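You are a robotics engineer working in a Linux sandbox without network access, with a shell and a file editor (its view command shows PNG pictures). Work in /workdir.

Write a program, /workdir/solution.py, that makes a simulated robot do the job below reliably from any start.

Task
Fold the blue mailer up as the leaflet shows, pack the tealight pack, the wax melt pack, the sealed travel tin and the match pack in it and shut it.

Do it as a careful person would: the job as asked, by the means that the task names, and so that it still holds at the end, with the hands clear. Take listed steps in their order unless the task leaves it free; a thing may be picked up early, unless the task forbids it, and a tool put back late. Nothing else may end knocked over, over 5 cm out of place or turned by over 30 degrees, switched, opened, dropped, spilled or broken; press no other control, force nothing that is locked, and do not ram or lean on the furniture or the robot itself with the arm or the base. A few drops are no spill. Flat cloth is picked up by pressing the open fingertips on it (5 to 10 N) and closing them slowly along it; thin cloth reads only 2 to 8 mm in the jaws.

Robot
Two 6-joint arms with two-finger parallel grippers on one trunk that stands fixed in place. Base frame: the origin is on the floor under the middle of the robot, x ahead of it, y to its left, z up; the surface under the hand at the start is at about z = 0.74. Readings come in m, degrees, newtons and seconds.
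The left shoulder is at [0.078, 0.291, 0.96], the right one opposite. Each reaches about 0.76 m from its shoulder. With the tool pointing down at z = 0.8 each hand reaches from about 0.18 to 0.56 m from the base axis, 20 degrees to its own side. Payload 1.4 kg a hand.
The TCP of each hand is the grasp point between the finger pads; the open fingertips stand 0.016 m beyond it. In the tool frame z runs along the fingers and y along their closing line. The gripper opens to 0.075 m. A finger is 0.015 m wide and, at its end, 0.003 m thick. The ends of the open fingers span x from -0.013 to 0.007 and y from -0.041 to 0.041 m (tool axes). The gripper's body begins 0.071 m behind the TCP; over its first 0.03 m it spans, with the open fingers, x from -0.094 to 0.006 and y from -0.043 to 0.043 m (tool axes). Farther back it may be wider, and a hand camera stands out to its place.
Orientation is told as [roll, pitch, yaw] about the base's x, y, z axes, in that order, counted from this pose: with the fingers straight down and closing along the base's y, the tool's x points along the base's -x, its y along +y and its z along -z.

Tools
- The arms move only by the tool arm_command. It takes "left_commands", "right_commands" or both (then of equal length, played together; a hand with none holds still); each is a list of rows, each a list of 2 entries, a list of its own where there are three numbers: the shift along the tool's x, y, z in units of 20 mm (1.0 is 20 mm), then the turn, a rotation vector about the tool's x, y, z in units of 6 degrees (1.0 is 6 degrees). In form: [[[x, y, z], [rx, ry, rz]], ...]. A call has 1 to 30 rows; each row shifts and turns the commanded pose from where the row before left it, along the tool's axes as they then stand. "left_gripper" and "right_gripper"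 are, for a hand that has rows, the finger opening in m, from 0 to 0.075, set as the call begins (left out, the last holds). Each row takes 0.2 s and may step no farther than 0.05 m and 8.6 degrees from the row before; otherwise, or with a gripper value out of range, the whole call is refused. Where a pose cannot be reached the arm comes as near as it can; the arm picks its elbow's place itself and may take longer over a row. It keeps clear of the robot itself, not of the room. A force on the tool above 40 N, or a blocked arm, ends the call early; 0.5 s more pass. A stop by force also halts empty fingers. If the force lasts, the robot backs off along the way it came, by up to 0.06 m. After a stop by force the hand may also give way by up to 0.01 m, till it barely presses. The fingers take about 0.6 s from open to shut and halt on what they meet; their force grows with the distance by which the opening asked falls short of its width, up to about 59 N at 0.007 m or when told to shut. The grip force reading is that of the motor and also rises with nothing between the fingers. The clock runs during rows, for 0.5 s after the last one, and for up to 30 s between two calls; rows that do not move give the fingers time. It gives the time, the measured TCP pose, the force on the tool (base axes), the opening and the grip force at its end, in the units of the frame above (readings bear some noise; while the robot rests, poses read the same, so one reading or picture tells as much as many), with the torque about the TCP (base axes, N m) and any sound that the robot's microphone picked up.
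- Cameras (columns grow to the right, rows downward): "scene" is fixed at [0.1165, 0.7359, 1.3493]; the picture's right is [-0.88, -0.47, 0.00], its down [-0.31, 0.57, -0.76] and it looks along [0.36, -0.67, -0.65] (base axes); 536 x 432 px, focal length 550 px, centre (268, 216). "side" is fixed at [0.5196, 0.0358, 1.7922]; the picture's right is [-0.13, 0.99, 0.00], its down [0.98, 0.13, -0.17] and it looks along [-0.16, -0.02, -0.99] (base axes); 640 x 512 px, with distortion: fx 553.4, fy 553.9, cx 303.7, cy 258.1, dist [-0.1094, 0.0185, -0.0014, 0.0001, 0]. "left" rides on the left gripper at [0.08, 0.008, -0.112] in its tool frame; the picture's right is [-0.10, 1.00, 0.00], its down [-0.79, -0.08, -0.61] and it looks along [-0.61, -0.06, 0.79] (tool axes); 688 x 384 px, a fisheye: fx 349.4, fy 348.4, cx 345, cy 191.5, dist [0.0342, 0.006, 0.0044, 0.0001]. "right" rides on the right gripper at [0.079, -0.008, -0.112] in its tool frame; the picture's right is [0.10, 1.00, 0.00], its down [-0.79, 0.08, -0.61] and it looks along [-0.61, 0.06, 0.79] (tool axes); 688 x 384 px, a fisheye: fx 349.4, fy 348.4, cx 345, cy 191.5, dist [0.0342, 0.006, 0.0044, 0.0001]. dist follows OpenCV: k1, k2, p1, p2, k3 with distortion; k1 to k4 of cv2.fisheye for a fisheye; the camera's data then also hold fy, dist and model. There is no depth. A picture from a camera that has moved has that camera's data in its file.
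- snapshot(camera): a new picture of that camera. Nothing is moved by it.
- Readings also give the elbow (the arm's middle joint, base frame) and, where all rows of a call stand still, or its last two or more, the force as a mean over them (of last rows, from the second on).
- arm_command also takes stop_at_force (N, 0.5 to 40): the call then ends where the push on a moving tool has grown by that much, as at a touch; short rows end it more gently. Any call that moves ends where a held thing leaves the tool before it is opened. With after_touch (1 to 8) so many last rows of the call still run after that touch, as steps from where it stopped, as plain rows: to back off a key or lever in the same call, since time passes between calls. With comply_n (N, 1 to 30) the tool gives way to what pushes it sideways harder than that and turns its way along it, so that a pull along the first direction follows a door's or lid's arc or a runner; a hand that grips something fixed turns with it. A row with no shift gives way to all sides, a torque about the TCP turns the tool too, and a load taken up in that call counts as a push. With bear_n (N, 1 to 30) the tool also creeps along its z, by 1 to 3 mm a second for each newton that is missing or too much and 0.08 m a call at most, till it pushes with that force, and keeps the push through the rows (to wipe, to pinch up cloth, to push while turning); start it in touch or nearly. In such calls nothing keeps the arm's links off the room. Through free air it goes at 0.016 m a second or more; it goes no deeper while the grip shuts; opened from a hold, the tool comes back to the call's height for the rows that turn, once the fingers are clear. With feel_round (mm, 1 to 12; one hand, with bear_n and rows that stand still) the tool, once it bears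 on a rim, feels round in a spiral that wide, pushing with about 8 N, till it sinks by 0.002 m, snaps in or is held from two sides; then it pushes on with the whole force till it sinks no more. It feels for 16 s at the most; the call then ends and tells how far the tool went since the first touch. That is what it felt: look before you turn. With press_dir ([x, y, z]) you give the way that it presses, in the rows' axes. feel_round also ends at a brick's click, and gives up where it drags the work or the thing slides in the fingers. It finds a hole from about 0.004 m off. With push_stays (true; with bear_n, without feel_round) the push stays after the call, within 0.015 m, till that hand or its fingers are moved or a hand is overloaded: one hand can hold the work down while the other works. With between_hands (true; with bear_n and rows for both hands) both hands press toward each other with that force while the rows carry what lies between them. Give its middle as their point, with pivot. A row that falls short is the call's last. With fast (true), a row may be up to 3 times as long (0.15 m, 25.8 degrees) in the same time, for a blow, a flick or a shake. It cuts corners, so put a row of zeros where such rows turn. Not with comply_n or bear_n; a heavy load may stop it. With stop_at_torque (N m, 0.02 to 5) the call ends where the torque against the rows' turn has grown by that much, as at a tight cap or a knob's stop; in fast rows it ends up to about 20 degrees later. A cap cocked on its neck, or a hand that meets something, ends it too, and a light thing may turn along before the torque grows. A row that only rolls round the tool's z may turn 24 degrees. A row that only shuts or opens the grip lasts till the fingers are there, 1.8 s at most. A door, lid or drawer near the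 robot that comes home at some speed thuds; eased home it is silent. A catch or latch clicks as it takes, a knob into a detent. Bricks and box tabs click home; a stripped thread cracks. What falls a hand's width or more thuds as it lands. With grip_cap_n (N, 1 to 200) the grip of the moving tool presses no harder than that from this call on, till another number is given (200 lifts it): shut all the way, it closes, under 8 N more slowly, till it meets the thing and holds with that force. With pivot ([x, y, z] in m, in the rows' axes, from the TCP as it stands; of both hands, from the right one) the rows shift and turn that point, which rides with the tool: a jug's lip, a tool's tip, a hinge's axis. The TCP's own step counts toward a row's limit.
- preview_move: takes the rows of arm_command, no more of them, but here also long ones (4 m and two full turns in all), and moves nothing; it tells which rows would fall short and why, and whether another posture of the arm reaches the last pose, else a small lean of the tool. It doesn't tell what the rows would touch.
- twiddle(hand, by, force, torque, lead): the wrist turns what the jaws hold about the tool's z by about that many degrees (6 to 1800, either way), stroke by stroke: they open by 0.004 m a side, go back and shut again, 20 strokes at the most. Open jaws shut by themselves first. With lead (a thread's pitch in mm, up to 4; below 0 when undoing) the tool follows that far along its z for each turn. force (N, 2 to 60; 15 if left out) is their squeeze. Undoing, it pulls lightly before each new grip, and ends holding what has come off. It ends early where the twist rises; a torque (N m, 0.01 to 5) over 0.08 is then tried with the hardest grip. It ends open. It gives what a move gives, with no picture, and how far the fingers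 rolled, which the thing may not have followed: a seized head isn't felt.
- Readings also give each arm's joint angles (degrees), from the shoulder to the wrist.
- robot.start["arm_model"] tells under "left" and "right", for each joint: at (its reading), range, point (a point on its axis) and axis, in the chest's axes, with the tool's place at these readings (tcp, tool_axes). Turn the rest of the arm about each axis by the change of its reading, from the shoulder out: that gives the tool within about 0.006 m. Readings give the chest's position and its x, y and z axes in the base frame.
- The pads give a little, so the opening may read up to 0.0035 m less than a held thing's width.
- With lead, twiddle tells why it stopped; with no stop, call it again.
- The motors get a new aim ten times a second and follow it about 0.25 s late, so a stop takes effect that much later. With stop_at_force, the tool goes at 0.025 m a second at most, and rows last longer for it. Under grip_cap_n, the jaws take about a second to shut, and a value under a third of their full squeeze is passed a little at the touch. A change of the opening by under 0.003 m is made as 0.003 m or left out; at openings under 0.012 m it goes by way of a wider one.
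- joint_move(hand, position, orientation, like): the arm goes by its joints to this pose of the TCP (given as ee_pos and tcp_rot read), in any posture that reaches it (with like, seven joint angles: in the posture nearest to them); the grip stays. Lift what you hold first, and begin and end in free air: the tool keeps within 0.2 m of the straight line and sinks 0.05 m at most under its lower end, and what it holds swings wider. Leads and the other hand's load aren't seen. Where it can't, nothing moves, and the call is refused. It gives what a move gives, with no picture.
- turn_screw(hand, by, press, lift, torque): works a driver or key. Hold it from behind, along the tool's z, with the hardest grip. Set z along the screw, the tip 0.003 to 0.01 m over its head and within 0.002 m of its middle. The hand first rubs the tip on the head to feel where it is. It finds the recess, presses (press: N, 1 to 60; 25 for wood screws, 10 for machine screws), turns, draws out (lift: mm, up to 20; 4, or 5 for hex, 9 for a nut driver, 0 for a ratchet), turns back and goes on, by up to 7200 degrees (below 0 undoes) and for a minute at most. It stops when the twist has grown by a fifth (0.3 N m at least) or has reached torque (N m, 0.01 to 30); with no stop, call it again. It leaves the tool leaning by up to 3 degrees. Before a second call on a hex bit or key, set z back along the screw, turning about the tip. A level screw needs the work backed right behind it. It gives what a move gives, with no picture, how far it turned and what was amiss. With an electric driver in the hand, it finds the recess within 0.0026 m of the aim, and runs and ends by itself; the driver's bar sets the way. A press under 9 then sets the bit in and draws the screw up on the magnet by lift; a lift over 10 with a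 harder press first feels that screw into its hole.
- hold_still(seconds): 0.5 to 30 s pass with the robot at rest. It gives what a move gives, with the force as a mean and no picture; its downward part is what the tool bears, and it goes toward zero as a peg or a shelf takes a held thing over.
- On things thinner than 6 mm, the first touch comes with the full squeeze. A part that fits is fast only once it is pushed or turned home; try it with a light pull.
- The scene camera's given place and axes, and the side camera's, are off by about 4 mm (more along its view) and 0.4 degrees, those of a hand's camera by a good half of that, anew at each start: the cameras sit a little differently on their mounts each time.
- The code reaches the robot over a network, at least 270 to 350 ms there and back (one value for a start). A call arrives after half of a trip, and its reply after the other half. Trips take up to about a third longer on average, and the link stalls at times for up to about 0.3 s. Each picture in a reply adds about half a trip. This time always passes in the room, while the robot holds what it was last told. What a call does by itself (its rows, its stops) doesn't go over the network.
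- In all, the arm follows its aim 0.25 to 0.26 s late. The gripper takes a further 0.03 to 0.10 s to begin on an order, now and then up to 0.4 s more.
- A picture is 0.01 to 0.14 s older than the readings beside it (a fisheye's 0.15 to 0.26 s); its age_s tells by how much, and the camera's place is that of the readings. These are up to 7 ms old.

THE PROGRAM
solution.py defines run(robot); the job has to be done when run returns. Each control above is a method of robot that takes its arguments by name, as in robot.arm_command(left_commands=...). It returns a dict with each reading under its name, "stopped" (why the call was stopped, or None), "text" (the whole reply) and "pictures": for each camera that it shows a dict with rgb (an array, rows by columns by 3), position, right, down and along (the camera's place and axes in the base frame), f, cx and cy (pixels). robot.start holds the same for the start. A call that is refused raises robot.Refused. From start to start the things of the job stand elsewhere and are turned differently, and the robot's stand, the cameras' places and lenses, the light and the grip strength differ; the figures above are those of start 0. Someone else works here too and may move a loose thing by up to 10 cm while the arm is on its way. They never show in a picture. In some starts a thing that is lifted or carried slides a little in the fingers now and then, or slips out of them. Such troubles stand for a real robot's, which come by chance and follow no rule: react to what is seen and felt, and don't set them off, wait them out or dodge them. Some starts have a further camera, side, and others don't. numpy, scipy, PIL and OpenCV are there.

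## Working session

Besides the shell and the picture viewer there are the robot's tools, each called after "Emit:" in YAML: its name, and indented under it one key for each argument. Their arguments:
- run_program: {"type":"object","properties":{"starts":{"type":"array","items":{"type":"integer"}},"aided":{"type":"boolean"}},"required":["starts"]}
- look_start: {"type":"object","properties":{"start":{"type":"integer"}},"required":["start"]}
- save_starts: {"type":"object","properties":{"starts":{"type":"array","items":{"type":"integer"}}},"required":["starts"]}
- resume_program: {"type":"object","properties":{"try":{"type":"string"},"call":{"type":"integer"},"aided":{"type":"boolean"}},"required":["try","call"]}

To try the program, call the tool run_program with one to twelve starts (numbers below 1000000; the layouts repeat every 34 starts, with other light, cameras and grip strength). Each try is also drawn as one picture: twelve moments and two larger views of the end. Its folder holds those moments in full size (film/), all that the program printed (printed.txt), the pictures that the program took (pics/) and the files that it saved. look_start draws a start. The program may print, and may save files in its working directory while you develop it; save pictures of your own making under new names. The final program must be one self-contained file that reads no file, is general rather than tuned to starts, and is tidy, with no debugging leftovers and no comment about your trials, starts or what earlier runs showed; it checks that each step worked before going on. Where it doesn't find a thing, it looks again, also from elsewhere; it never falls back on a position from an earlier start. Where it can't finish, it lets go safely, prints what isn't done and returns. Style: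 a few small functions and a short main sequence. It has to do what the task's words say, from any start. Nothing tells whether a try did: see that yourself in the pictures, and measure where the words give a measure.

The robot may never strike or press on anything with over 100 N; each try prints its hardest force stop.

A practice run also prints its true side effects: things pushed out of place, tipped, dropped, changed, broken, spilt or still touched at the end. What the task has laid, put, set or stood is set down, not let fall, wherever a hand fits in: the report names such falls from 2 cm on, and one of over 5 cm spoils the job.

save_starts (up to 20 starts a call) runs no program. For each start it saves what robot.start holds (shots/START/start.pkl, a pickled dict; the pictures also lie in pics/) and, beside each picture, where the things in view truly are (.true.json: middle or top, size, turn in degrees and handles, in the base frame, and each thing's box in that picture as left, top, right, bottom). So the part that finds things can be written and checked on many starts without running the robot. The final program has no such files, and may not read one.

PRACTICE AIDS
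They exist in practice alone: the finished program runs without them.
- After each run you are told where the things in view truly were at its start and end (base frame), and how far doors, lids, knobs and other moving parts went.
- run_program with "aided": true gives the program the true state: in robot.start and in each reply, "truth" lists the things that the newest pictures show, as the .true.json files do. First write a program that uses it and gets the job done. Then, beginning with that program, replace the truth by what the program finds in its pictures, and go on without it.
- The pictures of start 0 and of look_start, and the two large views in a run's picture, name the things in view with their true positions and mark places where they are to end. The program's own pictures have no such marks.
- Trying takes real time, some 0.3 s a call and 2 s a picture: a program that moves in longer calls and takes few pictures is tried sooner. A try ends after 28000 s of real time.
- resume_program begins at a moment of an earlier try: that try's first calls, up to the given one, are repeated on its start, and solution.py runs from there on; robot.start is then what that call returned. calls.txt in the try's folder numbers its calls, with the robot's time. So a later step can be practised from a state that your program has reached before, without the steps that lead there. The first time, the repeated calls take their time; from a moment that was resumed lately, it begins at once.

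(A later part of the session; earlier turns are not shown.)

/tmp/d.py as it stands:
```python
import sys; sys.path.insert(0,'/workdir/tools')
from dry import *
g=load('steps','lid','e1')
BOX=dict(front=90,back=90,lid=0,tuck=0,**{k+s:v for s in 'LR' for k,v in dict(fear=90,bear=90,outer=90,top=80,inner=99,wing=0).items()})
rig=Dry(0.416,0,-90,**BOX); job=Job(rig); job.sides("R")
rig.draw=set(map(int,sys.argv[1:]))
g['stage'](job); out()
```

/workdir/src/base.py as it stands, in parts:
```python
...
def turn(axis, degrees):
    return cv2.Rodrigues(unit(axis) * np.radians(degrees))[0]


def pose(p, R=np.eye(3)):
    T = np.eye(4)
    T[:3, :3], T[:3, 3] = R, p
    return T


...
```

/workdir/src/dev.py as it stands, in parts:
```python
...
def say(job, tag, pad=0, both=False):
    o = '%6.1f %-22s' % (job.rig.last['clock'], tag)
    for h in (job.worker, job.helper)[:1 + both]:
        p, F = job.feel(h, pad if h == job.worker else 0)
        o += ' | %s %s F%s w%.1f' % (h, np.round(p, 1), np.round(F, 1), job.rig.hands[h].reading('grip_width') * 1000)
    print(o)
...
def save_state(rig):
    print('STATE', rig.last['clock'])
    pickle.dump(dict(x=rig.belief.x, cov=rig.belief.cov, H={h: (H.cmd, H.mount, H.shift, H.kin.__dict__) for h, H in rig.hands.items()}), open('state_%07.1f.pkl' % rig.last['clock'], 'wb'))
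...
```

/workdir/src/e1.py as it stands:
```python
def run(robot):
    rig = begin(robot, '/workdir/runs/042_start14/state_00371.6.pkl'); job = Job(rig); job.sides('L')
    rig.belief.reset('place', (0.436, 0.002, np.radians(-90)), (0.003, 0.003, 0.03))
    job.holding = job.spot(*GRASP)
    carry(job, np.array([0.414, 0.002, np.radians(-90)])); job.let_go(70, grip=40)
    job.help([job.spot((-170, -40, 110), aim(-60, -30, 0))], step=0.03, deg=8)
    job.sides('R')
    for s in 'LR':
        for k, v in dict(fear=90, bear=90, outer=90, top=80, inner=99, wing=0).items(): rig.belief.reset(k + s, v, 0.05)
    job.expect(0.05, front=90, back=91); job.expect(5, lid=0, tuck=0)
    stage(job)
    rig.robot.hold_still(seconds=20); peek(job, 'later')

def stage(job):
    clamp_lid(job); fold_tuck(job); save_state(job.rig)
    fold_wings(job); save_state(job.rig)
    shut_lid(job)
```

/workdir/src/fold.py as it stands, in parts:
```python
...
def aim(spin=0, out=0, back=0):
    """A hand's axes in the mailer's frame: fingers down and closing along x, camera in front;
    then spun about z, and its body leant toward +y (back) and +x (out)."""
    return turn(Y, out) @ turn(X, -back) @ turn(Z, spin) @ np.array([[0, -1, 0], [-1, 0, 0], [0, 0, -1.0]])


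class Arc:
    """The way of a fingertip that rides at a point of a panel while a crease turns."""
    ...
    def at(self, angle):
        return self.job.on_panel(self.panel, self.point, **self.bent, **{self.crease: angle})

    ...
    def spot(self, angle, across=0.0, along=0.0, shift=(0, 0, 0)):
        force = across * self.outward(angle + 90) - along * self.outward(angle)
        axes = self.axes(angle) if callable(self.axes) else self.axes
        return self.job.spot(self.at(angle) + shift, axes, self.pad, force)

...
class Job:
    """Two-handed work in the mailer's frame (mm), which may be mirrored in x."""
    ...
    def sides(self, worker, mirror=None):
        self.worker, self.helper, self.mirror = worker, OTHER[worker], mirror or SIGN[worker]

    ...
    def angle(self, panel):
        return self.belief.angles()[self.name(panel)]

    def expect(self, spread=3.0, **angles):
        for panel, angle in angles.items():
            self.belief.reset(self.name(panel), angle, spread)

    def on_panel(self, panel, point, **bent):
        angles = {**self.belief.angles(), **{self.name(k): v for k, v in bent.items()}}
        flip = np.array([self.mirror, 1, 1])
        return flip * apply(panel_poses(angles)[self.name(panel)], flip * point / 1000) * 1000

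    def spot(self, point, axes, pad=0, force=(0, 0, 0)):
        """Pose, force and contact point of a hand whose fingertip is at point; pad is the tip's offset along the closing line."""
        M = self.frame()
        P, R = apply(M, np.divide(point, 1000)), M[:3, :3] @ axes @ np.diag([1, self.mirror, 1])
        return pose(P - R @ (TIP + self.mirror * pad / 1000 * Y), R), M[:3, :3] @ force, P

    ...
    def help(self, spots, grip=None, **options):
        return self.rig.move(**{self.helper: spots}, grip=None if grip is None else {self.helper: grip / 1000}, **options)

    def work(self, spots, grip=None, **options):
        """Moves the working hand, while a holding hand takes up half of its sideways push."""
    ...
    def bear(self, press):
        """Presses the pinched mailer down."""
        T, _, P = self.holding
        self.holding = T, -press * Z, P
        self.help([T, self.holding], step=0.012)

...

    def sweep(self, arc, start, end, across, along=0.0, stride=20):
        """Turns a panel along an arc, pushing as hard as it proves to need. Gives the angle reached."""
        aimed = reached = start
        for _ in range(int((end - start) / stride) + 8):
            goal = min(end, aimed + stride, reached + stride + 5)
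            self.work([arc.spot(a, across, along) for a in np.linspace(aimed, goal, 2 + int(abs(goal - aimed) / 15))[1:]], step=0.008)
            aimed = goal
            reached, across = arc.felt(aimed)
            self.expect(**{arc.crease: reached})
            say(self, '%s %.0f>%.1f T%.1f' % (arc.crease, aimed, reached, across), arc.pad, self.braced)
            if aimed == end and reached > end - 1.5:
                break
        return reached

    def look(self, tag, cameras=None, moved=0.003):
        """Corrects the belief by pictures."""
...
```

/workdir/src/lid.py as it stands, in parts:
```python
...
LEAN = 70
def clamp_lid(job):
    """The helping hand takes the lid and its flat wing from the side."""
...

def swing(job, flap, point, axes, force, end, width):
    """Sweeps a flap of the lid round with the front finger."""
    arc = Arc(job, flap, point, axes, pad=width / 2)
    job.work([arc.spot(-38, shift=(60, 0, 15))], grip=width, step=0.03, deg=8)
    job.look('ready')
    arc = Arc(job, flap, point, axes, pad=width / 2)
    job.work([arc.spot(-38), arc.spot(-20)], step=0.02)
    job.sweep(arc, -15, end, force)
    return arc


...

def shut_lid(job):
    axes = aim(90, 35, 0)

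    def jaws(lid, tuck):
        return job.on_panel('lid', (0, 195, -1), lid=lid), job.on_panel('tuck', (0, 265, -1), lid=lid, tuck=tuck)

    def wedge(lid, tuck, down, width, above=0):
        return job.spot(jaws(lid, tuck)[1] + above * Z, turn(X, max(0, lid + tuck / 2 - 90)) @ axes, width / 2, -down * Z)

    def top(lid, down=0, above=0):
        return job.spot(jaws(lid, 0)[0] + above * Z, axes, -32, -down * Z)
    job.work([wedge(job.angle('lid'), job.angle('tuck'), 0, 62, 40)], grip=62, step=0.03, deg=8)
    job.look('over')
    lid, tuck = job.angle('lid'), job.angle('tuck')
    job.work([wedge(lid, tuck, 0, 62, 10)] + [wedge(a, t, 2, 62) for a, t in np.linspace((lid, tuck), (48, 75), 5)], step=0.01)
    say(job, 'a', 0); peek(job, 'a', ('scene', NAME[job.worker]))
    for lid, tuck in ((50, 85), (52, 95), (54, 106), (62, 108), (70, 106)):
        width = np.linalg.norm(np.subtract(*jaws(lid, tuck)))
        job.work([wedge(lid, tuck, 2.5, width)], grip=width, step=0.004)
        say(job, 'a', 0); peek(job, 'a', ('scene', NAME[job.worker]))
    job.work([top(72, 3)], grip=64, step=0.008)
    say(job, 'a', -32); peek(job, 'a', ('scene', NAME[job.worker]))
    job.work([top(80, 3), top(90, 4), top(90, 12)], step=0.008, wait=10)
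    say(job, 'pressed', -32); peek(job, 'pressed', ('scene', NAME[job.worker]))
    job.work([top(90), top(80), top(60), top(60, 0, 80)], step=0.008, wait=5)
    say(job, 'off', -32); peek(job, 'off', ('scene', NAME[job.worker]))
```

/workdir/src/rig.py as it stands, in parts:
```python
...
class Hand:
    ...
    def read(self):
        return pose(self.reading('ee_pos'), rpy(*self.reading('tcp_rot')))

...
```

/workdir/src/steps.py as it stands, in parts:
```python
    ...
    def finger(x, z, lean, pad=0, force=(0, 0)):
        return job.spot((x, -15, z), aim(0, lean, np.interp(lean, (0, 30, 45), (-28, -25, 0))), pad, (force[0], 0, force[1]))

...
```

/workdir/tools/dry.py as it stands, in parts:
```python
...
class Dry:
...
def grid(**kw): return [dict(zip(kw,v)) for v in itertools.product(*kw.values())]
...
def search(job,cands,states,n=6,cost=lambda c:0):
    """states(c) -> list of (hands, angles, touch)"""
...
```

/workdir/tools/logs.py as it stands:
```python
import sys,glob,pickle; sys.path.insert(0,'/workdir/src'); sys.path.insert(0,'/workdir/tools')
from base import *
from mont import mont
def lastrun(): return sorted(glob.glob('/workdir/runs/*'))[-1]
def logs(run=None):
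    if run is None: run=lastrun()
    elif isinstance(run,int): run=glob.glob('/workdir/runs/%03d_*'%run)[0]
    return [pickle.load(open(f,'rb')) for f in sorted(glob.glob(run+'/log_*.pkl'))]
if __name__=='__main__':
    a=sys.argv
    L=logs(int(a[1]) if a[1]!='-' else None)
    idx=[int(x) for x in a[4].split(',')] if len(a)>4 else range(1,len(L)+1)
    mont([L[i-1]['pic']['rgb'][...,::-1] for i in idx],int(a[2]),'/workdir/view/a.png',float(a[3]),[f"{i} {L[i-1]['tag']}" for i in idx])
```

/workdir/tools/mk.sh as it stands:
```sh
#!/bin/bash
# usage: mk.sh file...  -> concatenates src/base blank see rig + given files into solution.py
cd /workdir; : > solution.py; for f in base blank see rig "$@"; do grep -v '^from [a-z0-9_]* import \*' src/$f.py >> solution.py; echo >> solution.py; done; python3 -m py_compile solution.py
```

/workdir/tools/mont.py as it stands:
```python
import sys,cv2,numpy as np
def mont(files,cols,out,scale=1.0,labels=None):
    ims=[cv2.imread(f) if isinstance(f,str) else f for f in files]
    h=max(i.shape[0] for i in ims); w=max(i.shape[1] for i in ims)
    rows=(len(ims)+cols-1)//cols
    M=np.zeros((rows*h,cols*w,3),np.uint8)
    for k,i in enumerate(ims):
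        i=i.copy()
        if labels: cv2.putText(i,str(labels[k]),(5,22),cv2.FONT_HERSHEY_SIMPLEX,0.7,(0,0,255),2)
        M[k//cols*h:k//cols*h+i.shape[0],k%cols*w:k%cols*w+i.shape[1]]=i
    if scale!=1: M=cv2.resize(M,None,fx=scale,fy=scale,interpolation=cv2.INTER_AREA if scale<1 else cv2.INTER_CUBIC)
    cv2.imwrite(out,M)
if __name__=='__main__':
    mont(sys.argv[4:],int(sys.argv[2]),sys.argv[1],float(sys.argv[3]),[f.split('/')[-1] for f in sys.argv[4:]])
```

Emit:
resume_program:
  try: "042_start14"
  call: 215
  aided: true

```text
start 14: the program ran to its end; ended at 529 s after 104 calls; force stops 0; side effects: none; picture: runs/048_start14/film.png
truly, at the start (base frame, m): blue mailer middle [0.435, -0.082, 0.741], turned 2.0 degrees; tealight pack middle [0.445, 0.307, 0.749], turned 145.0 degrees; blue mailer inside top [0.435, -0.078, 0.743], turned 2.0 degrees; wax melt pack middle [0.692, 0.286, 0.749], turned -147.0 degrees; sealed travel tin middle [0.583, -0.344, 0.75], turned 106.0 degrees; match pack middle [0.487, -0.296, 0.748], turned 131.0 degrees; blue votive cup middle [0.39, -0.51, 0.766], turned -90.0 degrees; green votive cup middle [0.39, -0.61, 0.766], turned -90.0 degrees; white votive cup middle [0.49, -0.51, 0.766], turned -90.0 degrees; red votive cup middle [0.49, -0.61, 0.766], turned -90.0 degrees; blue mailer left lid wing middle [0.325, 0.09, 0.741], turned to 0.0 degrees (shut 90.0, open 0.0); blue mailer left back ear middle [0.316, 0.001, 0.741], turned to 0.0 degrees (shut 90.0, open 0.0); blue mailer lid middle [0.429, 0.093, 0.741], turned to -0.0 degrees (shut 90.0, open 0.0); blue mailer left inner wall middle [0.249, -0.089, 0.741], turned to -0.0 degrees (shut 90.0, open 0.0); blue mailer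 left wall top middle [0.281, -0.088, 0.741], turned to -0.0 degrees (shut 90.0, open 0.0); blue mailer tuck flap middle [0.426, 0.175, 0.741], turned to -0.0 degrees (shut 90.0, open 0.0)
truly, at the end (base frame, m): blue mailer middle [0.385, 0.043, 0.741], turned -95.0 degrees; tealight pack middle [0.445, 0.307, 0.749], turned 145.0 degrees; blue mailer inside top [0.389, 0.043, 0.743], turned -95.0 degrees; wax melt pack middle [0.692, 0.286, 0.749], turned -147.0 degrees; sealed travel tin middle [0.583, -0.344, 0.75], turned 106.0 degrees; match pack middle [0.56, -0.277, 0.748], turned 130.0 degrees; blue mailer right lid wing middle [0.397, -0.041, 0.849], turned to 87.1 degrees (shut 90.0, open 0.0); blue mailer lid middle [0.425, 0.04, 0.854], turned to 17.0 degrees (shut 90.0, open 0.0); blue mailer left lid wing middle [0.433, 0.143, 0.855], turned to -1.4 degrees (shut 90.0, open 0.0); blue mailer right wall top middle [0.377, -0.047, 0.8], turned to 80.3 degrees (shut 90.0, open 0.0); blue mailer tuck flap middle [0.385, 0.043, 0.92], turned to 44.5 degrees (shut 90.0, open 0.0); blue mailer right inner wall middle [0.378, -0.043, 0.772], turned to 98.9 degrees (shut 90.0, open 0.0); blue mailer right outer wall middle [0.377, -0.05, 0.771], turned to 89.6 degrees (shut 90.0, open 0.0); blue mailer back wall middle [0.443, 0.038, 0.771], turned to 91.0 degrees (shut 90.0, open 0.0); blue mailer front wall middle [0.326, 0.048, 0.77], turned to 90.1 degrees (shut 90.0, open 0.0); blue mailer left wall top middle [0.392, 0.133, 0.8], turned to 81.9 degrees (shut 90.0, open 0.0)
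truly, parts that move: blue mailer left lid wing turns from 90 (shut) to 0 (open) degrees: 0 at the start, -4.7 to 1.5 on the way, -1.4 at the end; blue mailer left back ear turns from 90 (shut) to 0 (open) degrees: 0 at the start, 0 to 89.5 on the way, 89.5 at the end; blue mailer lid turns from 90 (shut) to 0 (open) degrees: -0 at the start, -5.3 to 40.3 on the way, 17 at the end; blue mailer left inner wall turns from 90 (shut) to 0 (open) degrees: -0 at the start, -0 to 99 on the way, 99 at the end; blue mailer left wall top turns from 90 (shut) to 0 (open) degrees: -0 at the start, -0 to 81.9 on the way, 81.9 at the end; blue mailer tuck flap turns from 90 (shut) to 0 (open) degrees: -0 at the start, -0 to 88.8 on the way, 44.5 at the end; blue mailer front wall turns from 90 (shut) to 0 (open) degrees: 90.1 at the start, 90.1 to 90.2 on the way, 90.1 at the end; blue mailer right inner wall turns from 90 (shut) to 0 (open) degrees: 98.9 at the start, 98.9 to 98.9 on the way, 98.9 at the end
0.5  0.2 -0.4] w61.9 | R [-69.8  43.8  85.8] F[ 1.5  0.3 -0.5] w16.7
 459.8 squeezed               | L [ 61.4  58.9 104.5] F[-0.2  0.6  0.3] w8.4 | R [-69.5  43.8  86.4] F[ 1.4  0.7 -0.6] w16.7
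  #18 rest n46 at 423 -4 -90.5 err 16 -6 -24 tuck=62(34) wingL=90(2) wingR=147(87)
  #21 rest n34 at 422 -3 -90.3 err 10 -4 -26 tuck=61(34) wingL=90(2) wingR=90(85)
STATE 468.8
  #24 over n18 at 424 -4 -90.3 err 12 -5 -26 tuck=61(34) wingL=90(2) wingR=89(85)
 479.3 a                      | R [  2.7   1.3 138.3] F[-3.3 -0.4 -7.2] w62.3
  #25 a M[387  -1 742] y-67.0 t0 tuck=55 lid=3 wingR=85 topR=80 back=91 innerR=99 outerR=90 topL=80 front=90
 481.6 a                      | R [  5.3 -14.4 117.7] F[-1.9 -0.1 -4.8] w54.3
  #27 a M[390  28 741] y-92.0 t0 wingR=85 lid=6 tuck=62 topR=80 innerR=99 outerR=90 back=91 fearR=90 topL=80
 483.7 a                      | R [  5.7 -20.6 110.6] F[-2.3  0.8 -5. ] w50.5
  #29 a M[389  29 741] y-92.0 t0 wingR=85 lid=14 tuck=65 topR=80 innerR=99 outerR=90 back=91 front=90 topL=80
  !! 486.5 stopped in row 2 (right hand): the held thing left the tool; the commanded pose is now the measured one []
 486.5 a                      | R [  5.6 -17.7 111.1] F[0. 0. 0.] w45.6
  #31 a M[392  34 744] y-94.0 t1 wingR=85 lid=15 tuck=69 topR=80 innerR=99 outerR=90 back=91 topL=80 bearL=90
 490.6 a                      | R [ -7.9 -23.4 102.4] F[-1.2  1.6 -5.5] w46.4
  #33 a M[395  39 742] y-92.0 t0 wingR=85 lid=25 tuck=73 topR=80 innerR=99 outerR=90 back=91 front=90 topL=80
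 493.1 a                      | R [ -7.2 -25.1  96.8] F[-4.5  5.2 -9.2] w46.0
  #35 a M[398  40 742] y-92.0 t0 wingR=86 lid=33 topR=80 tuck=73 innerR=99 outerR=90 back=91 front=90 topL=80
 496.0 a                      | R [ -6.1   6.8 102.3] F[-0.5 -2.1 -5.2] w64.2
  #37 a M[396  44 741] y-93.0 t0 wingR=86 lid=19 topR=80 tuck=56 innerR=99 outerR=90 back=91 front=90 topL=80
 502.1 pressed                | R [-7.7 18.8 97.2] F[ -4.9  -1.  -19.1] w65.4
  #39 pressed M[399  44 758] y-93.0 t16 wingR=87 wingL=-5 topR=80 lid=40 innerR=99 outerR=90 tuck=57 front=90 topL=82 back=91
  !! 506.9 stopped in row 17 (right hand): the held thing left the tool; the commanded pose is now the measured one []
 506.9 off                    | R [ -2.7  -4.4 104.9] F[0. 0. 0.] w63.8
  #41 off M[385  43 741] y-95.0 t0 wingR=87 lid=17 topR=80 tuck=44 innerR=99 outerR=90 back=91 front=90 topL=82
  #43 later M[385  43 741] y-95.0 t0 wingR=87 lid=17 topR=80 tuck=44 innerR=99 outerR=90 back=91 front=90 topL=82
```

```bash
cd /workdir && head -48 runs/048_start14/printed.txt | cut -c1-200
```

```text
  #3 clamp n251 at 418 -1 -90.2 err -3 -1 -0 lid=-2(-5)
  #6 ready n222 at 421 -3 -90.5 err -4 2 -1 lid=-3(1) tuck=4(1)
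 399.8 tuck 5>18.0 T4.7       | R [ 34.3  55.1 212.9] F[ 0.3 -4.7 -0.3] w0.0 | L [-65.8  57.4  97. ] F[-4.7  2.5 -7.9] w2.3
 401.4 tuck 25>24.8 T4.6      | R [ 34.8  50.2 212.8] F[ 0.6 -4.2 -1.9] w0.0 | L [-67.   57.6  96.5] F[-3.2  1.5 -5.6] w2.3
 403.0 tuck 45>31.2 T5.4      | R [ 34.   45.3 212.5] F[ 0.2 -4.1 -3.9] w0.0 | L [-66.9  57.5  96.8] F[-2.4  0.9 -3.6] w2.3
 404.4 tuck 56>35.2 T6.4      | R [ 34.5  43.6 209.2] F[ 0.1 -4.3 -5.5] w0.0 | L [-67.   57.5  96.8] F[-2.1  0.7 -1.9] w2.3
 405.6 tuck 60>39.6 T7.3      | R [ 34.7  41.1 207.4] F[-0.3 -4.3 -6.7] w0.0 | L [-67.   57.4  97. ] F[-2.3  0.5 -0.4] w2.3
 406.9 tuck 65>51.4 T7.9      | R [ 35.2  35.4 201.5] F[-0.2 -3.9 -7.4] w0.0 | L [-67.1  57.5  96.6] F[-2.4  0.1  1.1] w2.3
 408.1 tuck 76>87.4 T7.2      | R [ 40.   17.3 181.2] F[-1.4 -1.1 -7.1] w0.0 | L [-67.4  57.7  96.2] F[-1.1 -0.3  2.8] w2.3
 409.8 tuck 96>121.3 T3.8     | R [ 51.6   1.8 146. ] F[-2.3  1.8 -3.4] w0.0 | L [-66.7  54.9  97.1] F[ 0.7 -1.2  2. ] w2.3
 411.6 tuck 116>125.6 T3.3    | R [ 46.3  21.8 151.1] F[-2.8  1.6 -2.9] w0.0 | L [-69.1  54.4  97. ] F[ 2.3 -0.5 -3.3] w2.3
  #9 rest n193 at 419 -4 -91.3 err -2 -0 -1 tuck=64(34)
STATE 415.4
  #12 ready n316 at 417 -3 -90.4 err -4 -0 -0 tuck=64(34)
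 424.6 wing 5>19.2 T3.0       | R [116.4  51.2 103.3] F[ 0.2 -3.2  0.4] w61.6 | L [-68.6  62.   96.3] F[-2.5  5.8 -8.6] w2.3
 426.4 wing 25>24.5 T2.8      | R [116.4  47.7 103.5] F[-0.4 -2.8  0.5] w61.6 | L [-70.1  61.4  96.3] F[ 0.4  3.8 -8.5] w2.3
 427.6 wing 45>37.4 T3.3      | R [113.3  40.1 104.8] F[-1.8 -2.8  0. ] w61.6 | L [-68.9  59.   96.1] F[ 1.2  3.1 -8.3] w2.3
 429.0 wing 62>59.0 T3.3      | R [104.4  29.2 105. ] F[-2.8 -1.7  0. ] w61.6 | L [-69.5  59.5  95.8] F[ 2.6  3.  -8.3] w2.3
 430.2 wing 82>83.0 T3.2      | R [ 90.5  20.4 106.6] F[-3.4  0.5 -0.1] w61.9 | L [-69.9  60.2  96.1] F[ 3.8  2.1 -8.2] w2.3
 431.4 wing 102>101.4 T3.8    | R [ 77.8  21.5 109.2] F[-3.7  1.7 -0.6] w61.9 | L [-70.   60.5  96.1] F[ 4.   0.4 -8. ] w2.3
 432.9 wing 122>123.4 T3.8    | R [ 64.9  28.2 110.9] F[-3.3  1.9 -0.6] w61.9 | L [-69.8  60.2  96.3] F[ 5.1 -0.6 -7.9] w2.3
 433.9 wing 130>130.7 T3.7    | R [ 61.7  31.5 110.7] F[-3.2  1.9 -0.6] w61.9 | L [-69.8  60.3  96.4] F[ 5.  -0.9 -7.8] w2.3
 435.9 squeezed               | R [ 61.9  50.4 108.1] F[-1.1  1.1 -0.8] w16.7 | L [-68.5  60.   95.9] F[ 1.   1.3 -7.6] w2.3
  #15 ready n257 at 419 -4 -91.1 err -5 -1 -0 tuck=62(34) wingR=147(149)
 448.1 wing 5>40.3 T0.1       | L [112.8  38.1 103.2] F[-0.4  0.1  0.3] w61.9 | R [-88.8  83.2  87.4] F[ 0.7  0.2 -0.3] w16.7
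 450.5 wing 25>26.0 T-1.1     | L [112.8  48.2 106. ] F[0.3 1.1 0.1] w61.9 | R [-72.1  49.3  88.7] F[ 1.9 -0.1 -1.2] w16.7
 451.9 wing 45>30.1 T-0.4     | L [113.4  45.3 105.3] F[0.1 0.4 0.1] w61.9 | R [-70.1  41.   87.2] F[ 1.7 -0.  -0.9] w16.7
 453.1 wing 55>46.4 T-0.2     | L [107.   37.9 104.8] F[0.2 0.  0.4] w61.9 | R [-70.5  43.7  87. ] F[ 2.   0.8 -1. ] w16.7
 454.4 wing 71>65.6 T0.1      | L [ 98.4  31.  105.5] F[-0.4  0.6  0.1] w61.9 | R [-68.8  44.1  86.4] F[ 0.7  0.2 -0.5] w16.7
 455.6 wing 91>88.7 T-0.4     | L [ 85.6  28.1 104.9] F[ 0.4 -0.   0.3] w61.9 | R [-70.   44.4  85.8] F[ 1.1  0.3 -0.6] w16.7
 456.7 wing 111>108.4 T0.2    | L [ 74.5  28.2 105.4] F[-0.1  0.5 -0.1] w61.9 | R [-70.  45.  85.] F[ 0.6  0.2 -0.1] w16.7
 457.9 wing 130>130.5 T0.6    | L [ 62.2  32.1 108.6] F[-0.5  0.2 -0.4] w61.9 | R [-69.8  43.8  85.8] F[ 1.5  0.3 -0.5] w16.7
 459.8 squeezed               | L [ 61.4  58.9 104.5] F[-0.2  0.6  0.3] w8.4 | R [-69.5  43.8  86.4] F[ 1.4  0.7 -0.6] w16.7
  #18 rest n46 at 423 -4 -90.5 err 16 -6 -24 tuck=62(34) wingL=90(2) wingR=147(87)
  #21 rest n34 at 422 -3 -90.3 err 10 -4 -26 tuck=61(34) wingL=90(2) wingR=90(85)
STATE 468.8
  #24 over n18 at 424 -4 -90.3 err 12 -5 -26 tuck=61(34) wingL=90(2) wingR=89(85)
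 479.3 a                      | R [  2.7   1.3 138.3] F[-3.3 -0.4 -7.2] w62.3
  #25 a M[387  -1 742] y-67.0 t0 tuck=55 lid=3 wingR=85 topR=80 back=91 innerR=99 outerR=90 topL=80 front=90
 481.6 a                      | R [  5.3 -14.4 117.7] F[-1.9 -0.1 -4.8] w54.3
  #27 a M[390  28 741] y-92.0 t0 wingR=85 lid=6 tuck=62 topR=80 innerR=99 outerR=90 back=91 fearR=90 topL=80
 483.7 a                      | R [  5.7 -20.6 110.6] F[-2.3  0.8 -5. ] w50.5
  #29 a M[389  29 741] y-92.0 t0 wingR=85 lid=14 tuck=65 topR=80 innerR=99 outerR=90 back=91 front=90 topL=80
  !! 486.5 stopped in row 2 (right hand): the held thing left the tool; the commanded pose is now the measured one []
 486.5 a                      | R [  5.6 -17.7 111.1] F[0. 0. 0.] w45.6
  #31 a M[392  34 744] y-94.0 t1 wingR=85 lid=15 tuck=69 topR=80 innerR=99 outerR=90 back=91 topL=80 bearL=90
 490.6 a                      | R [ -7.9 -23.4 102.4] F[-1.2  1.6 -5.5] w46.4
  #33 a M[395  39 742] y-92.0 t0 wingR=85 lid=25 tuck=73 topR=80 innerR=99 outerR=90 back=91 front=90 topL=80
```

```bash
cd /workdir && grep -h "tuck" runs/043_start14/printed.txt runs/044_start14/printed.txt | cut -c1-170; python3 tools/logs.py 48 3 0.6 4,5,6,7,8,9
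```

```text
 398.2 tuck 23 T4.9           | R [ 40.9  48.  207. ] F[-1.3 -3.9 -4.2] w61.6 | L [-61.1  60.3 104.1] F[-1.7  1.4  3.6] w2.7
  #5 swept M[422  -6 742] y-93.0 t0 tuck=22 topL=80 bearL=90 innerL=99 outerL=90 back=90 fearL=90
 401.1 tuck 32 T4.8           | R [ 39.8  48.1 196.6] F[-3.5 -0.8 -8.4] w61.9 | L [-62.   59.7 103.5] F[-0.1 -0.8  5.7] w2.3
  #7 swept M[421  -6 741] y-93.0 t0 tuck=31 topL=80 bearL=90 innerL=99 outerL=90 back=90 fearL=90
 404.3 tuck 193 T-0.9         | R [ 48.8  62.6 150.7] F[-2.  -0.4 -3.7] w61.9 | L [-55.   45.6 103.9] F[1.5 0.1 4. ] w2.3
  #9 swept M[406 -10 742] y-94.0 t0 topL=80 lid=-2 tuck=15 bearL=90 innerL=99 outerL=90 back=91 fearL=90
  #11 squeezed M[413  -9 742] y-93.0 t0 tuck=14 lid=-2 topL=80 bearL=90 innerL=99 outerL=90 back=91 fearL=90
  #13 rest M[411 -11 742] y-93.0 t0 wingL=2 topL=80 lid=-2 bearL=90 tuck=14 innerL=99 outerL=90 back=91 fearL=90
  #15 ready M[412 -11 742] y-92.0 t0 wingL=2 topL=80 lid=-2 bearL=90 innerL=99 outerL=90 back=91 tuck=14 fearL=90
  #17 swept M[417  -9 742] y-93.0 t0 wingL=2 wingR=22 topL=80 bearL=90 innerL=99 outerL=90 topR=80 back=91 tuck=14
  #19 swept M[413  -7 742] y-93.0 t0 wingL=2 wingR=32 topL=80 lid=-2 bearL=90 innerL=99 outerL=90 topR=80 back=91 tuck=14
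  #21 swept M[404  -9 742] y-94.0 t1 wingL=2 wingR=18 lid=-3 topL=80 bearL=90 innerL=99 outerL=90 back=91 tuck=14 fearL=90
  #25 ready M[409 -10 741] y-94.0 t0 wingR=18 lid=-2 topR=80 back=91 tuck=14 innerR=99 outerR=90 bearL=90 topL=80
  #27 swept M[389 -20 741] y-85.0 t0 wingL=2 wingR=18 bearL=90 topL=80 tuck=14 back=91 topR=80 outerL=90 innerL=99
  #29 swept M[384 -22 741] y-84.0 t0 wingL=2 wingR=18 tuck=14 back=91 bearL=90 topR=80 topL=80 innerR=99 innerL=99
  #31 swept M[377 -19 741] y-87.0 t0 wingR=18 wingL=2 tuck=14 back=91 topR=80 innerR=99 outerR=90 bearL=90 topL=80
  #33 squeezed M[376 -19 741] y-87.0 t0 wingL=2 wingR=18 back=91 bearL=90 tuck=14 topR=80 topL=80 innerR=99 outerR=90
  #35 rest M[376 -19 741] y-87.0 t0 wingR=18 wingL=2 back=91 tuck=14 topR=80 innerR=99 outerR=90 bearL=90 topL=80
 400.4 tuck 5>17.3 T5.2       | R [ 34.9  56.1 214.2] F[ 0.5 -5.2 -0.4] w61.6 | L [-66.2  58.8 103.6] F[-4.2  2.5 -7.4] w2.3
 402.0 tuck 25>21.7 T4.8      | R [ 35.   52.7 214.6] F[ 0.2 -4.3 -2.5] w61.6 | L [-66.9  58.9 103.5] F[-2.8  1.9 -4.9] w2.3
 403.6 tuck 45>30.0 T5.3      | R [ 34.5  46.6 213.2] F[-0.  -3.8 -4.6] w61.6 | L [-67.7  59.  103. ] F[-1.6  1.3 -3.1] w2.3
 404.8 tuck 55>44.8 T5.5      | R [ 34.2  36.9 207.8] F[-0.5 -2.6 -5.6] w61.9 | L [-67.4  59.  103.5] F[-1.2  1.  -1.8] w2.3
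 406.1 tuck 70>66.9 T5.4      | R [ 35.4  26.6 194.8] F[-0.7 -0.7 -5.8] w61.9 | L [-66.9  59.  103.3] F[-0.7  0.2 -0.5] w2.3
 407.1 tuck 70>67.2 T5.3      | R [ 35.   26.6 194.6] F[-0.6 -0.7 -5.7] w61.9 | L [-67.6  59.3 103.5] F[-0.6  0.1 -0.7] w2.3
 408.1 tuck 70>68.1 T5.1      | R [ 35.2  26.5 193.9] F[-0.5 -0.6 -5.4] w61.9 | L [-67.6  59.3 103.4] F[-0.6  0.1 -0.8] w2.3
 409.1 tuck 70>72.2 T4.7      | R [ 34.8  25.4 191.1] F[ 0.4 -1.1 -4.7] w61.9 | L [-67.5  59.2 103.2] F[-0.5  0.3 -1. ] w2.3
  #9 half n280 at 423 -6 -91.1 err -3 1 1 tuck=75(72)
 412.3 tuck 90>105.2 T4.6     | R [ 42.5  13.  166. ] F[-1.4  1.5 -4.4] w62.3 | L [-67.5  59.7 103.2] F[ 0.1 -1.5  1.2] w2.3
 413.9 tuck 110>116.2 T4.7    | R [ 42.7  15.6 156.6] F[-2.7  3.2 -3.9] w62.3 | L [-66.5  58.9 103.5] F[ 1.  -1.6 -1. ] w2.3
 415.5 tuck 130>136.8 T4.0    | R [ 42.5  26.  141.9] F[-1.6  3.1 -2.6] w62.3 | L [-67.3  59.3 103.5] F[ 1.4 -3.  -1.8] w2.3
 416.5 tuck 135>140.5 T3.4    | R [ 42.6  28.2 139.6] F[-1.7  3.  -1.9] w62.3 | L [-66.9  58.6 103.4] F[ 1.5 -2.3 -2.9] w2.3
  #12 swept n283 at 423 -7 -90.9 err -3 1 0 tuck=140(142)
  #15 squeezed n261 at 422 -7 -91.3 err -3 0 -0 tuck=170(170)
  #18 rest n254 at 422 -7 -91.3 err -3 0 -0 tuck=92(169)
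```

View /workdir/view/a.png

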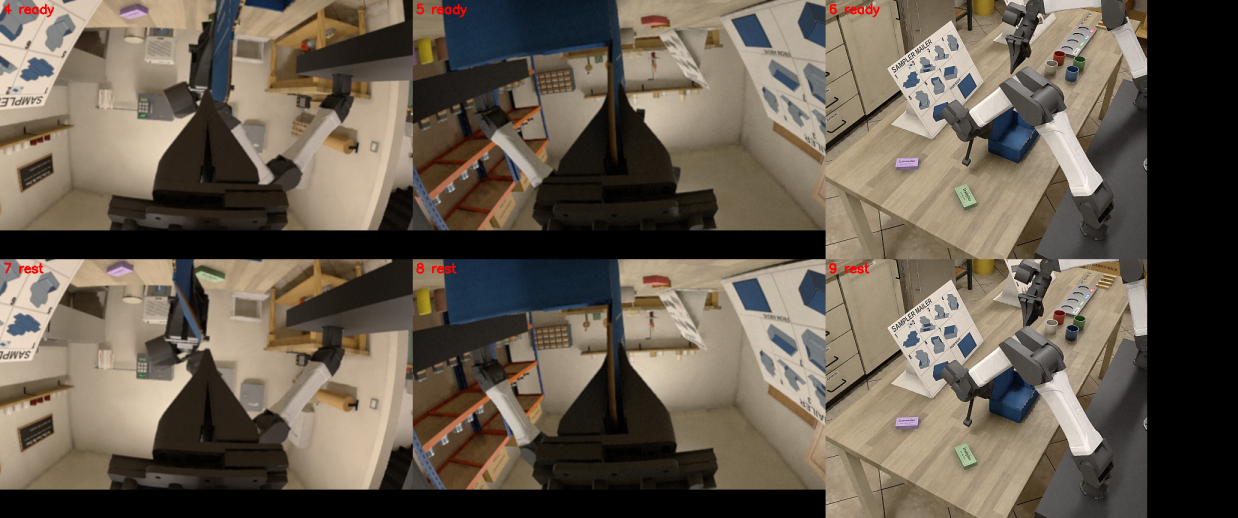

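```bash
cd /workdir && cat > /tmp/s.py <<'E'
import sys; sys.path.insert(0,'/workdir/tools')
from dry import *
BOX=dict(front=90,back=90,lid=0,tuck=62,wingR=90,**{k+s:v for s in 'LR' for k,v in dict(fear=90,bear=90,outer=90,top=80,inner=99).items()})
rig=Dry(0.42,0,-90,**BOX); job=Job(rig); job.sides('L')
def states(c):
    hold=job.spot(job.on_panel('tuck',(c['x'],c['y'],1),tuck=c['t']),turn(X,c['t'])@aim(-90,-c['lean'],0))
    for a in (-20,60,130):
        arc=Arc(job,'wing',(118,164,-2),aim(90,70,0),pad=31)
        yield {'R':(hold,2.5),'L':(arc.spot(a),62)},dict(wing=a+3,tuck=c['t']),{'R':['tuck']}
    yield {'R':(hold,36),'L':(job.spot(job.on_panel('lid',(67,150,1)),aim(90,70,0)),2.5)},dict(tuck=c['t']),{'R':['tuck']}
for x in (30,0,-30):
    search(job,grid(x=[x],y=[250],t=[50,62],lean=[20,35,50,65]),states,4)
E
python3 /tmp/s.py
```

```text
  23 {x: 30, y: 250, t: 50, lean: 20} {ik: 18, low: 41, card: 15, _c: f+1/lid, LR: 42, _lr: f-1/f+1}
  23 {x: 30, y: 250, t: 50, lean: 35} {ik: 18, low: 41, card: 14, _c: f+1/lid}
  23 {x: 30, y: 250, t: 50, lean: 50} {ik: 18, low: 41, card: 13, _c: f+1/lid}
  23 {x: 30, y: 250, t: 62, lean: 20} {ik: 18, low: 41, card: 15, _c: f+1/lid, LR: 40, _lr: f-1/f+1}
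  23 {x: 0, y: 250, t: 50, lean: 20} {ik: 18, low: 41, card: 15, _c: f+1/lid}
  23 {x: 0, y: 250, t: 50, lean: 35} {ik: 18, low: 41, card: 14, _c: f+1/lid}
  23 {x: 0, y: 250, t: 50, lean: 50} {ik: 18, low: 41, card: 13, _c: f+1/lid}
  23 {x: 0, y: 250, t: 62, lean: 20} {ik: 18, low: 41, card: 15, _c: f+1/lid}
  23 {x: -30, y: 250, t: 50, lean: 20} {ik: 18, low: 41, card: 15, _c: f+1/lid}
  23 {x: -30, y: 250, t: 50, lean: 35} {ik: 18, low: 41, card: 14, _c: f+1/lid}
  23 {x: -30, y: 250, t: 50, lean: 50} {ik: 18, low: 41, card: 13, _c: f+1/lid}
  23 {x: -30, y: 250, t: 50, lean: 65} {ik: 18, low: 41, card: 12, _c: f+1/lid}
```

```bash
cd /workdir && python3 - <<'E'
import re
s=open('src/fold.py').read()
s=s.replace('''    def sweep(self, arc, start, end, across, along=0.0, stride=20):
        """Turns a panel along an arc, pushing as hard as it proves to need. Gives the angle reached."""
        aimed = reached = start
        for _ in range(int((end - start) / stride) + 8):
            goal = min(end, aimed + stride, reached + stride + 5)
            self.work([arc.spot(a, across, along) for''','''    def sweep(self, arc, start, end, across, along=0.0, stride=20, most=30):
        """Turns a panel along an arc, pushing as hard as it proves to need. Gives the angle reached."""
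        aimed = reached = start
        for _ in range(int((end - start) / stride) + 8):
            goal = min(end, aimed + stride, reached + stride + 5 + 8 * np.clip(across - most, 0, 2))
            self.work([arc.spot(a, min(across, most), along) for''')
open('src/fold.py','w').write(s)
s=open('src/lid.py').read()
a=s.index('def swing'); b=s.index('def shut_lid')
s=s[:a]+'''def swing(job, flap, point, axes, force, end):
    """Sweeps a flap of the lid round with the front finger."""
    arc = Arc(job, flap, point, axes, pad=31)
    job.work([arc.spot(-38, shift=(60, 0, 15))], grip=62, step=0.03, deg=8)
    job.look('ready')
    arc = Arc(job, flap, point, axes, pad=31)
    job.work([arc.spot(-38), arc.spot(-20)], step=0.02)
    job.sweep(arc, -15, end, force, 0.5, most=force)
    return arc


def release(job, arc, start, rest):
    job.work([arc.spot(start)], grip=62, wait=1)
    job.work([arc.spot(a) for a in np.linspace(start, rest - 12, 4)[1:]] + [arc.spot(rest - 12, shift=-70 * arc.axes[:, 2])], step=0.015)
    job.expect(10, **{arc.crease: rest})
    job.look('rest')


def fold_tuck(job):
    release(job, swing(job, 'tuck', (35, 270, -2), aim(90, 58, 0), 4.5, 112), 100, 62)


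def fold_wing(job):
    """Sweeps a wing round and squeezes it onto the lid."""
    axes = aim(90, LEAN, 0)
    arc = swing(job, 'wing', (118, 164, -2), axes, 3.5, 130)
    job.work([job.spot(arc.at(132) * (1, 0, 1) + (0, 57, 0), axes)], grip=0, wait=3)
    say(job, 'squeezed', 0, True)
    release(job, arc, 135, 90)


def take_tuck(job):
    """The working hand takes the tuck flap, and the hand that held the lid becomes the worker."""
    clamp, job.holding = job.holding[0], None
    job.sides(job.helper)
    axes = turn(X, job.angle('tuck')) @ aim(-90, -40, 0)
    point = job.on_panel('tuck', (15, 250, 1))
    job.help([job.spot(point - 70 * axes[:, 2], axes)], grip=36, step=0.03, deg=8)
    job.help([job.spot(point, axes)], step=0.015)
    job.help([job.spot(point, axes)], grip=0, wait=3)
    job.work([clamp], grip=62, wait=2)
    job.work([clamp @ pose(-0.085 * Z)], step=0.02)
    job.holding = job.spot(point, axes)
    job.bear(7)


def fold_flaps(job):
    clamp_lid(job)
    fold_tuck(job); save_state(job.rig)
    fold_wing(job)
    take_tuck(job); say(job, 'taken', 0, True)
    fold_wing(job)
    T, job.holding, job.braced = job.holding[0], None, False
    job.help([T], step=0.012)
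    job.help([T], grip=36, wait=2)
    job.help([T @ pose(-0.07 * Z), job.spot((-200, -40, 170), aim(-60, -30, 0))], step=0.02, deg=8)


'''+s[b:]
open('src/lid.py','w').write(s)
s=open('src/e1.py').read()
s=s[:s.index('def stage')]+'''def stage(job):
    fold_flaps(job); save_state(job.rig)
    shut_lid(job)
'''
open('src/e1.py','w').write(s)
E
python3 /tmp/d.py | cut -c1-200 | awk 'NR>25' | grep -v swing; tools/mk.sh dev fold steps lid e1
```

```text
26 fold_wing:44 L lid:f=0(@0) L wingL:f=0(@0) L wingL:rail=7(@0) R lid:f=0(@0) R tuck:f=8(@0) R wingR:f=0(@0)
27 release:30 L lid:f=0(@0) L wingL:f=0(@0) L wingL:rail=7(@0) R wingR:f=0(@0)
28 release:31 L lid:f=0(@0) L wingL:f=0(@0) L wingL:rail=7(@0) R wingR:f=8(@0)
29 take_tuck:55 R tuck:f=0(@0) R wingR:f=11(@0)
30 take_tuck:56 
31 take_tuck:57 R tuck:f=0(@0)
32 take_tuck:58 L wingL:rail=7(@0)
33 take_tuck:59 
34 take_tuck:61 R tuck:f=0(@0)
45 fold_wing:44 L lid:f=0(@0) L tuck:f=8(@0) L wingL:f=0(@0) R tuck:f=0(@0)
46 release:30 L wingL:f=0(@0) R tuck:f=0(@0)
47 release:31 L wingL:f=8(@0) R tuck:f=0(@0)
48 fold_flaps:71 R tuck:f=0(@0)
49 fold_flaps:72 
50 fold_flaps:73 
51 shut_lid:87 L ik=13(@0) L tuck:f=0(@0)
52 shut_lid:90 L lid:f=6(@2) L tuck:f=0(@1) L tuck:rail=0(@5)
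53 shut_lid:94 L tuck:f=0(@0) L tuck:rail=0(@0)
54 shut_lid:94 L tuck:f=0(@0) L tuck:rail=9(@0)
55 shut_lid:94 
56 shut_lid:94 
57 shut_lid:94 L front:f=4(@0)
58 shut_lid:96 L tuck:f=0(@0)
59 shut_lid:98 L tuck:f=4(@0)
60 shut_lid:100 L tuck:f=0(@2) L tuck:rail=7(@2)
```

```bash
cd /workdir && python3 - <<'E'
s=open('src/lid.py').read()
s=s.replace("job.help([job.spot(point - 70 * axes[:, 2], axes)], grip=36","job.help([job.spot(point - 70 * axes[:, 2] - side * X, axes) for side in (100, 0)], grip=36")
s=s.replace("job.work([wedge(job.angle('lid'), job.angle('tuck'), 0, 62, 40)], grip=62","job.work([job.spot((150, 50, 215), axes), wedge(job.angle('lid'), job.angle('tuck'), 0, 62, 28)], grip=62")
open('src/lid.py','w').write(s)
E
python3 /tmp/d.py | cut -c1-200 | awk 'NR==29||NR==51'; tools/mk.sh dev fold steps lid e1
```

```text
29 take_tuck:55 
51 shut_lid:87 
```

Emit:
resume_program:
  try: "042_start14"
  call: 215
  aided: true

```text
start 14: the program ran to its end; ended at 548 s after 116 calls; force stops 0; side effects: none; picture: runs/049_start14/film.png
truly, at the start (base frame, m): blue mailer middle [0.435, -0.082, 0.741], turned 2.0 degrees; tealight pack middle [0.445, 0.307, 0.749], turned 145.0 degrees; blue mailer inside top [0.435, -0.078, 0.743], turned 2.0 degrees; wax melt pack middle [0.692, 0.286, 0.749], turned -147.0 degrees; sealed travel tin middle [0.583, -0.344, 0.75], turned 106.0 degrees; match pack middle [0.487, -0.296, 0.748], turned 131.0 degrees; blue votive cup middle [0.39, -0.51, 0.766], turned -90.0 degrees; green votive cup middle [0.39, -0.61, 0.766], turned -90.0 degrees; white votive cup middle [0.49, -0.51, 0.766], turned -90.0 degrees; red votive cup middle [0.49, -0.61, 0.766], turned -90.0 degrees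; blue mailer left lid wing middle [0.325, 0.09, 0.741], turned to 0.0 degrees (shut 90.0, open 0.0); blue mailer left back ear middle [0.316, 0.001, 0.741], turned to 0.0 degrees (shut 90.0, open 0.0); blue mailer lid middle [0.429, 0.093, 0.741], turned to -0.0 degrees (shut 90.0, open 0.0); blue mailer left inner wall middle [0.249, -0.089, 0.741], turned to -0.0 degrees (shut 90.0, open 0.0); blue mailer left wall top middle [0.281, -0.088, 0.741], turned to -0.0 degrees (shut 90.0, open 0.0); blue mailer tuck flap middle [0.426, 0.175, 0.741], turned to -0.0 degrees (shut 90.0, open 0.0)
truly, at the end (base frame, m): blue mailer middle [0.425, -0.02, 0.741], turned -89.0 degrees; tealight pack middle [0.445, 0.307, 0.749], turned 145.0 degrees; blue mailer inside top [0.429, -0.02, 0.743], turned -89.0 degrees; wax melt pack middle [0.692, 0.286, 0.749], turned -147.0 degrees; sealed travel tin middle [0.583, -0.344, 0.75], turned 106.0 degrees; match pack middle [0.56, -0.277, 0.748], turned 130.0 degrees; blue mailer tuck flap middle [0.379, -0.021, 0.889], turned to -30.1 degrees (shut 90.0, open 0.0); blue mailer lid middle [0.436, -0.019, 0.833], turned to 53.6 degrees (shut 90.0, open 0.0); blue mailer left lid wing middle [0.435, 0.083, 0.837], turned to -12.7 degrees (shut 90.0, open 0.0); blue mailer left wall top middle [0.423, 0.071, 0.799], turned to 93.2 degrees (shut 90.0, open 0.0); blue mailer right lid wing middle [0.425, -0.101, 0.816], turned to 91.6 degrees (shut 90.0, open 0.0); blue mailer front wall middle [0.366, -0.021, 0.77], turned to 90.1 degrees (shut 90.0, open 0.0); blue mailer right wall top middle [0.427, -0.11, 0.8], turned to 80.3 degrees (shut 90.0, open 0.0); blue mailer left front ear middle [0.39, 0.07, 0.769], turned to 89.5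 degrees (shut 90.0, open 0.0); blue mailer left inner wall middle [0.423, 0.067, 0.771], turned to 86.1 degrees (shut 90.0, open 0.0); blue mailer left outer wall middle [0.423, 0.074, 0.771], turned to 89.5 degrees (shut 90.0, open 0.0)
truly, parts that move: blue mailer left lid wing turns from 90 (shut) to 0 (open) degrees: 0 at the start, -27.3 to 1.3 on the way, -12.7 at the end; blue mailer left back ear turns from 90 (shut) to 0 (open) degrees: 0 at the start, 0 to 89.5 on the way, 89.5 at the end; blue mailer lid turns from 90 (shut) to 0 (open) degrees: -0 at the start, -5.3 to 89.2 on the way, 53.6 at the end; blue mailer left inner wall turns from 90 (shut) to 0 (open) degrees: -0 at the start, -0 to 99 on the way, 86.1 at the end; blue mailer left wall top turns from 90 (shut) to 0 (open) degrees: -0 at the start, -0 to 93.2 on the way, 93.2 at the end; blue mailer tuck flap turns from 90 (shut) to 0 (open) degrees: -0 at the start, -56.4 to 28.2 on the way, -30.1 at the end; blue mailer front wall turns from 90 (shut) to 0 (open) degrees: 90.1 at the start, 90.1 to 90.2 on the way, 90.1 at the end; blue mailer right inner wall turns from 90 (shut) to 0 (open) degrees: 98.9 at the start, 98.9 to 98.9 on the way, 98.9 at the end
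 0. ] w61.6 | R [-10.1  11.5 110.7] F[ 1.2  2.  -1.4] w0.0
 471.2 wing 112>112.1 T0.5    | L [ 73.2  30.3 106.5] F[-0.3  0.7 -0.1] w61.6 | R [-11.2  12.6 111.2] F[ 1.3  2.1 -1.4] w0.0
 472.4 wing 130>133.5 T1.5    | L [ 61.9  33.8 109.7] F[-1.1  1.1 -0.2] w61.6 | R [-10.4  12.4 110.8] F[ 1.1  1.2 -1. ] w0.0
 474.0 squeezed               | L [ 60.9  59.8 105.5] F[-0.2  0.3  0.3] w0.0 | R [-12.   14.3 111.9] F[ 1.   1.8 -1.1] w0.0
  #21 rest n87 at 413 -6 -91.1 err 14 12 -14 tuck=61(9) wingL=91(1) wingR=88(92)
STATE 487.0
  #24 over n107 at 416 -10 -90.3 err 13 13 -12 tuck=61(10) wingL=91(1) wingR=88(92)
 496.4 a                      | L [ -5.8   7.7 164.6] F[ -7.    1.5 -13.6] w61.9
  #25 a M[403 -23 742] y-78.0 t1 tuck=17 lid=5 wingR=92 topL=80 back=90 topR=80 innerL=99 front=90 bearL=90
 498.8 a                      | L [ -7.6   9.  154.6] F[ -5.4   0.7 -12.3] w55.5
  #27 a M[408 -22 765] y-79.0 t24 tuck=8 lid=41 front=90 wingR=92 wingL=-3 topL=83 topR=80 innerL=96 outerL=90 back=90
 500.9 a                      | L [ -8.8  -0.2 132.4] F[-1.6 -0.4 -6.7] w50.2
  #29 a M[429 -18 741] y-87.0 t0 tuck=10 lid=43 wingL=-2 topL=89 front=90 wingR=92 innerL=90 fearL=90 outerL=90 topR=80
 502.9 a                      | L [ -2.7 -16.4 109.5] F[-0.7  0.4 -3.5] w44.1
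  #31 a M[428 -18 741] y-87.0 t0 lid=50 front=90 wingL=-3 topL=89 wingR=92 innerL=90 outerL=90 topR=80 back=90
 505.7 a                      | L [ -2.8 -20.8  97.4] F[ 0.3 -0.1 -2.7] w44.1
  #33 a M[428 -18 741] y-87.0 t0 lid=58 front=90 topL=89 wingL=-9 innerL=90 wingR=92 outerL=90 topR=80 back=91
 508.1 a                      | L [ -3.9 -25.3  87.8] F[-0.5  0.5 -3.9] w44.5
  #35 a M[427 -18 741] y-87.0 t0 tuck=5 lid=63 front=90 topL=89 wingL=-13 innerL=90 outerL=90 wingR=92 topR=80 back=91
 511.0 a                      | L [ -2.3   1.6 103.6] F[-2.6 -0.9 -7.6] w64.2
  #37 a M[428 -19 741] y-87.0 t0 tuck=-16 lid=59 front=90 topL=90 wingL=-10 innerL=90 wingR=92 outerL=90 topR=80 back=91
 517.2 pressed                | L [-5.2 -6.6 64.8] F[  1.   -2.6 -10.2] w64.6
  #39 pressed M[431 -22 741] y-89.0 t0 tuck=-56 front=90 lid=89 topL=93 innerL=86 wingL=-27 outerL=89 wingR=92 back=91 topR=80
 525.9 off                    | L [ -0.   -7.1 174.8] F[0.5 0.  1.3] w63.8
  #41 off M[425 -20 741] y-89.0 t0 tuck=-30 lid=54 wingL=-13 topL=93 wingR=92 front=90 topR=80 innerL=86 outerL=90 back=91
  #43 later M[425 -20 741] y-89.0 t0 tuck=-30 lid=54 wingL=-13 topL=93 wingR=92 front=90 topR=80 fearL=90 innerL=86 outerL=90
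```

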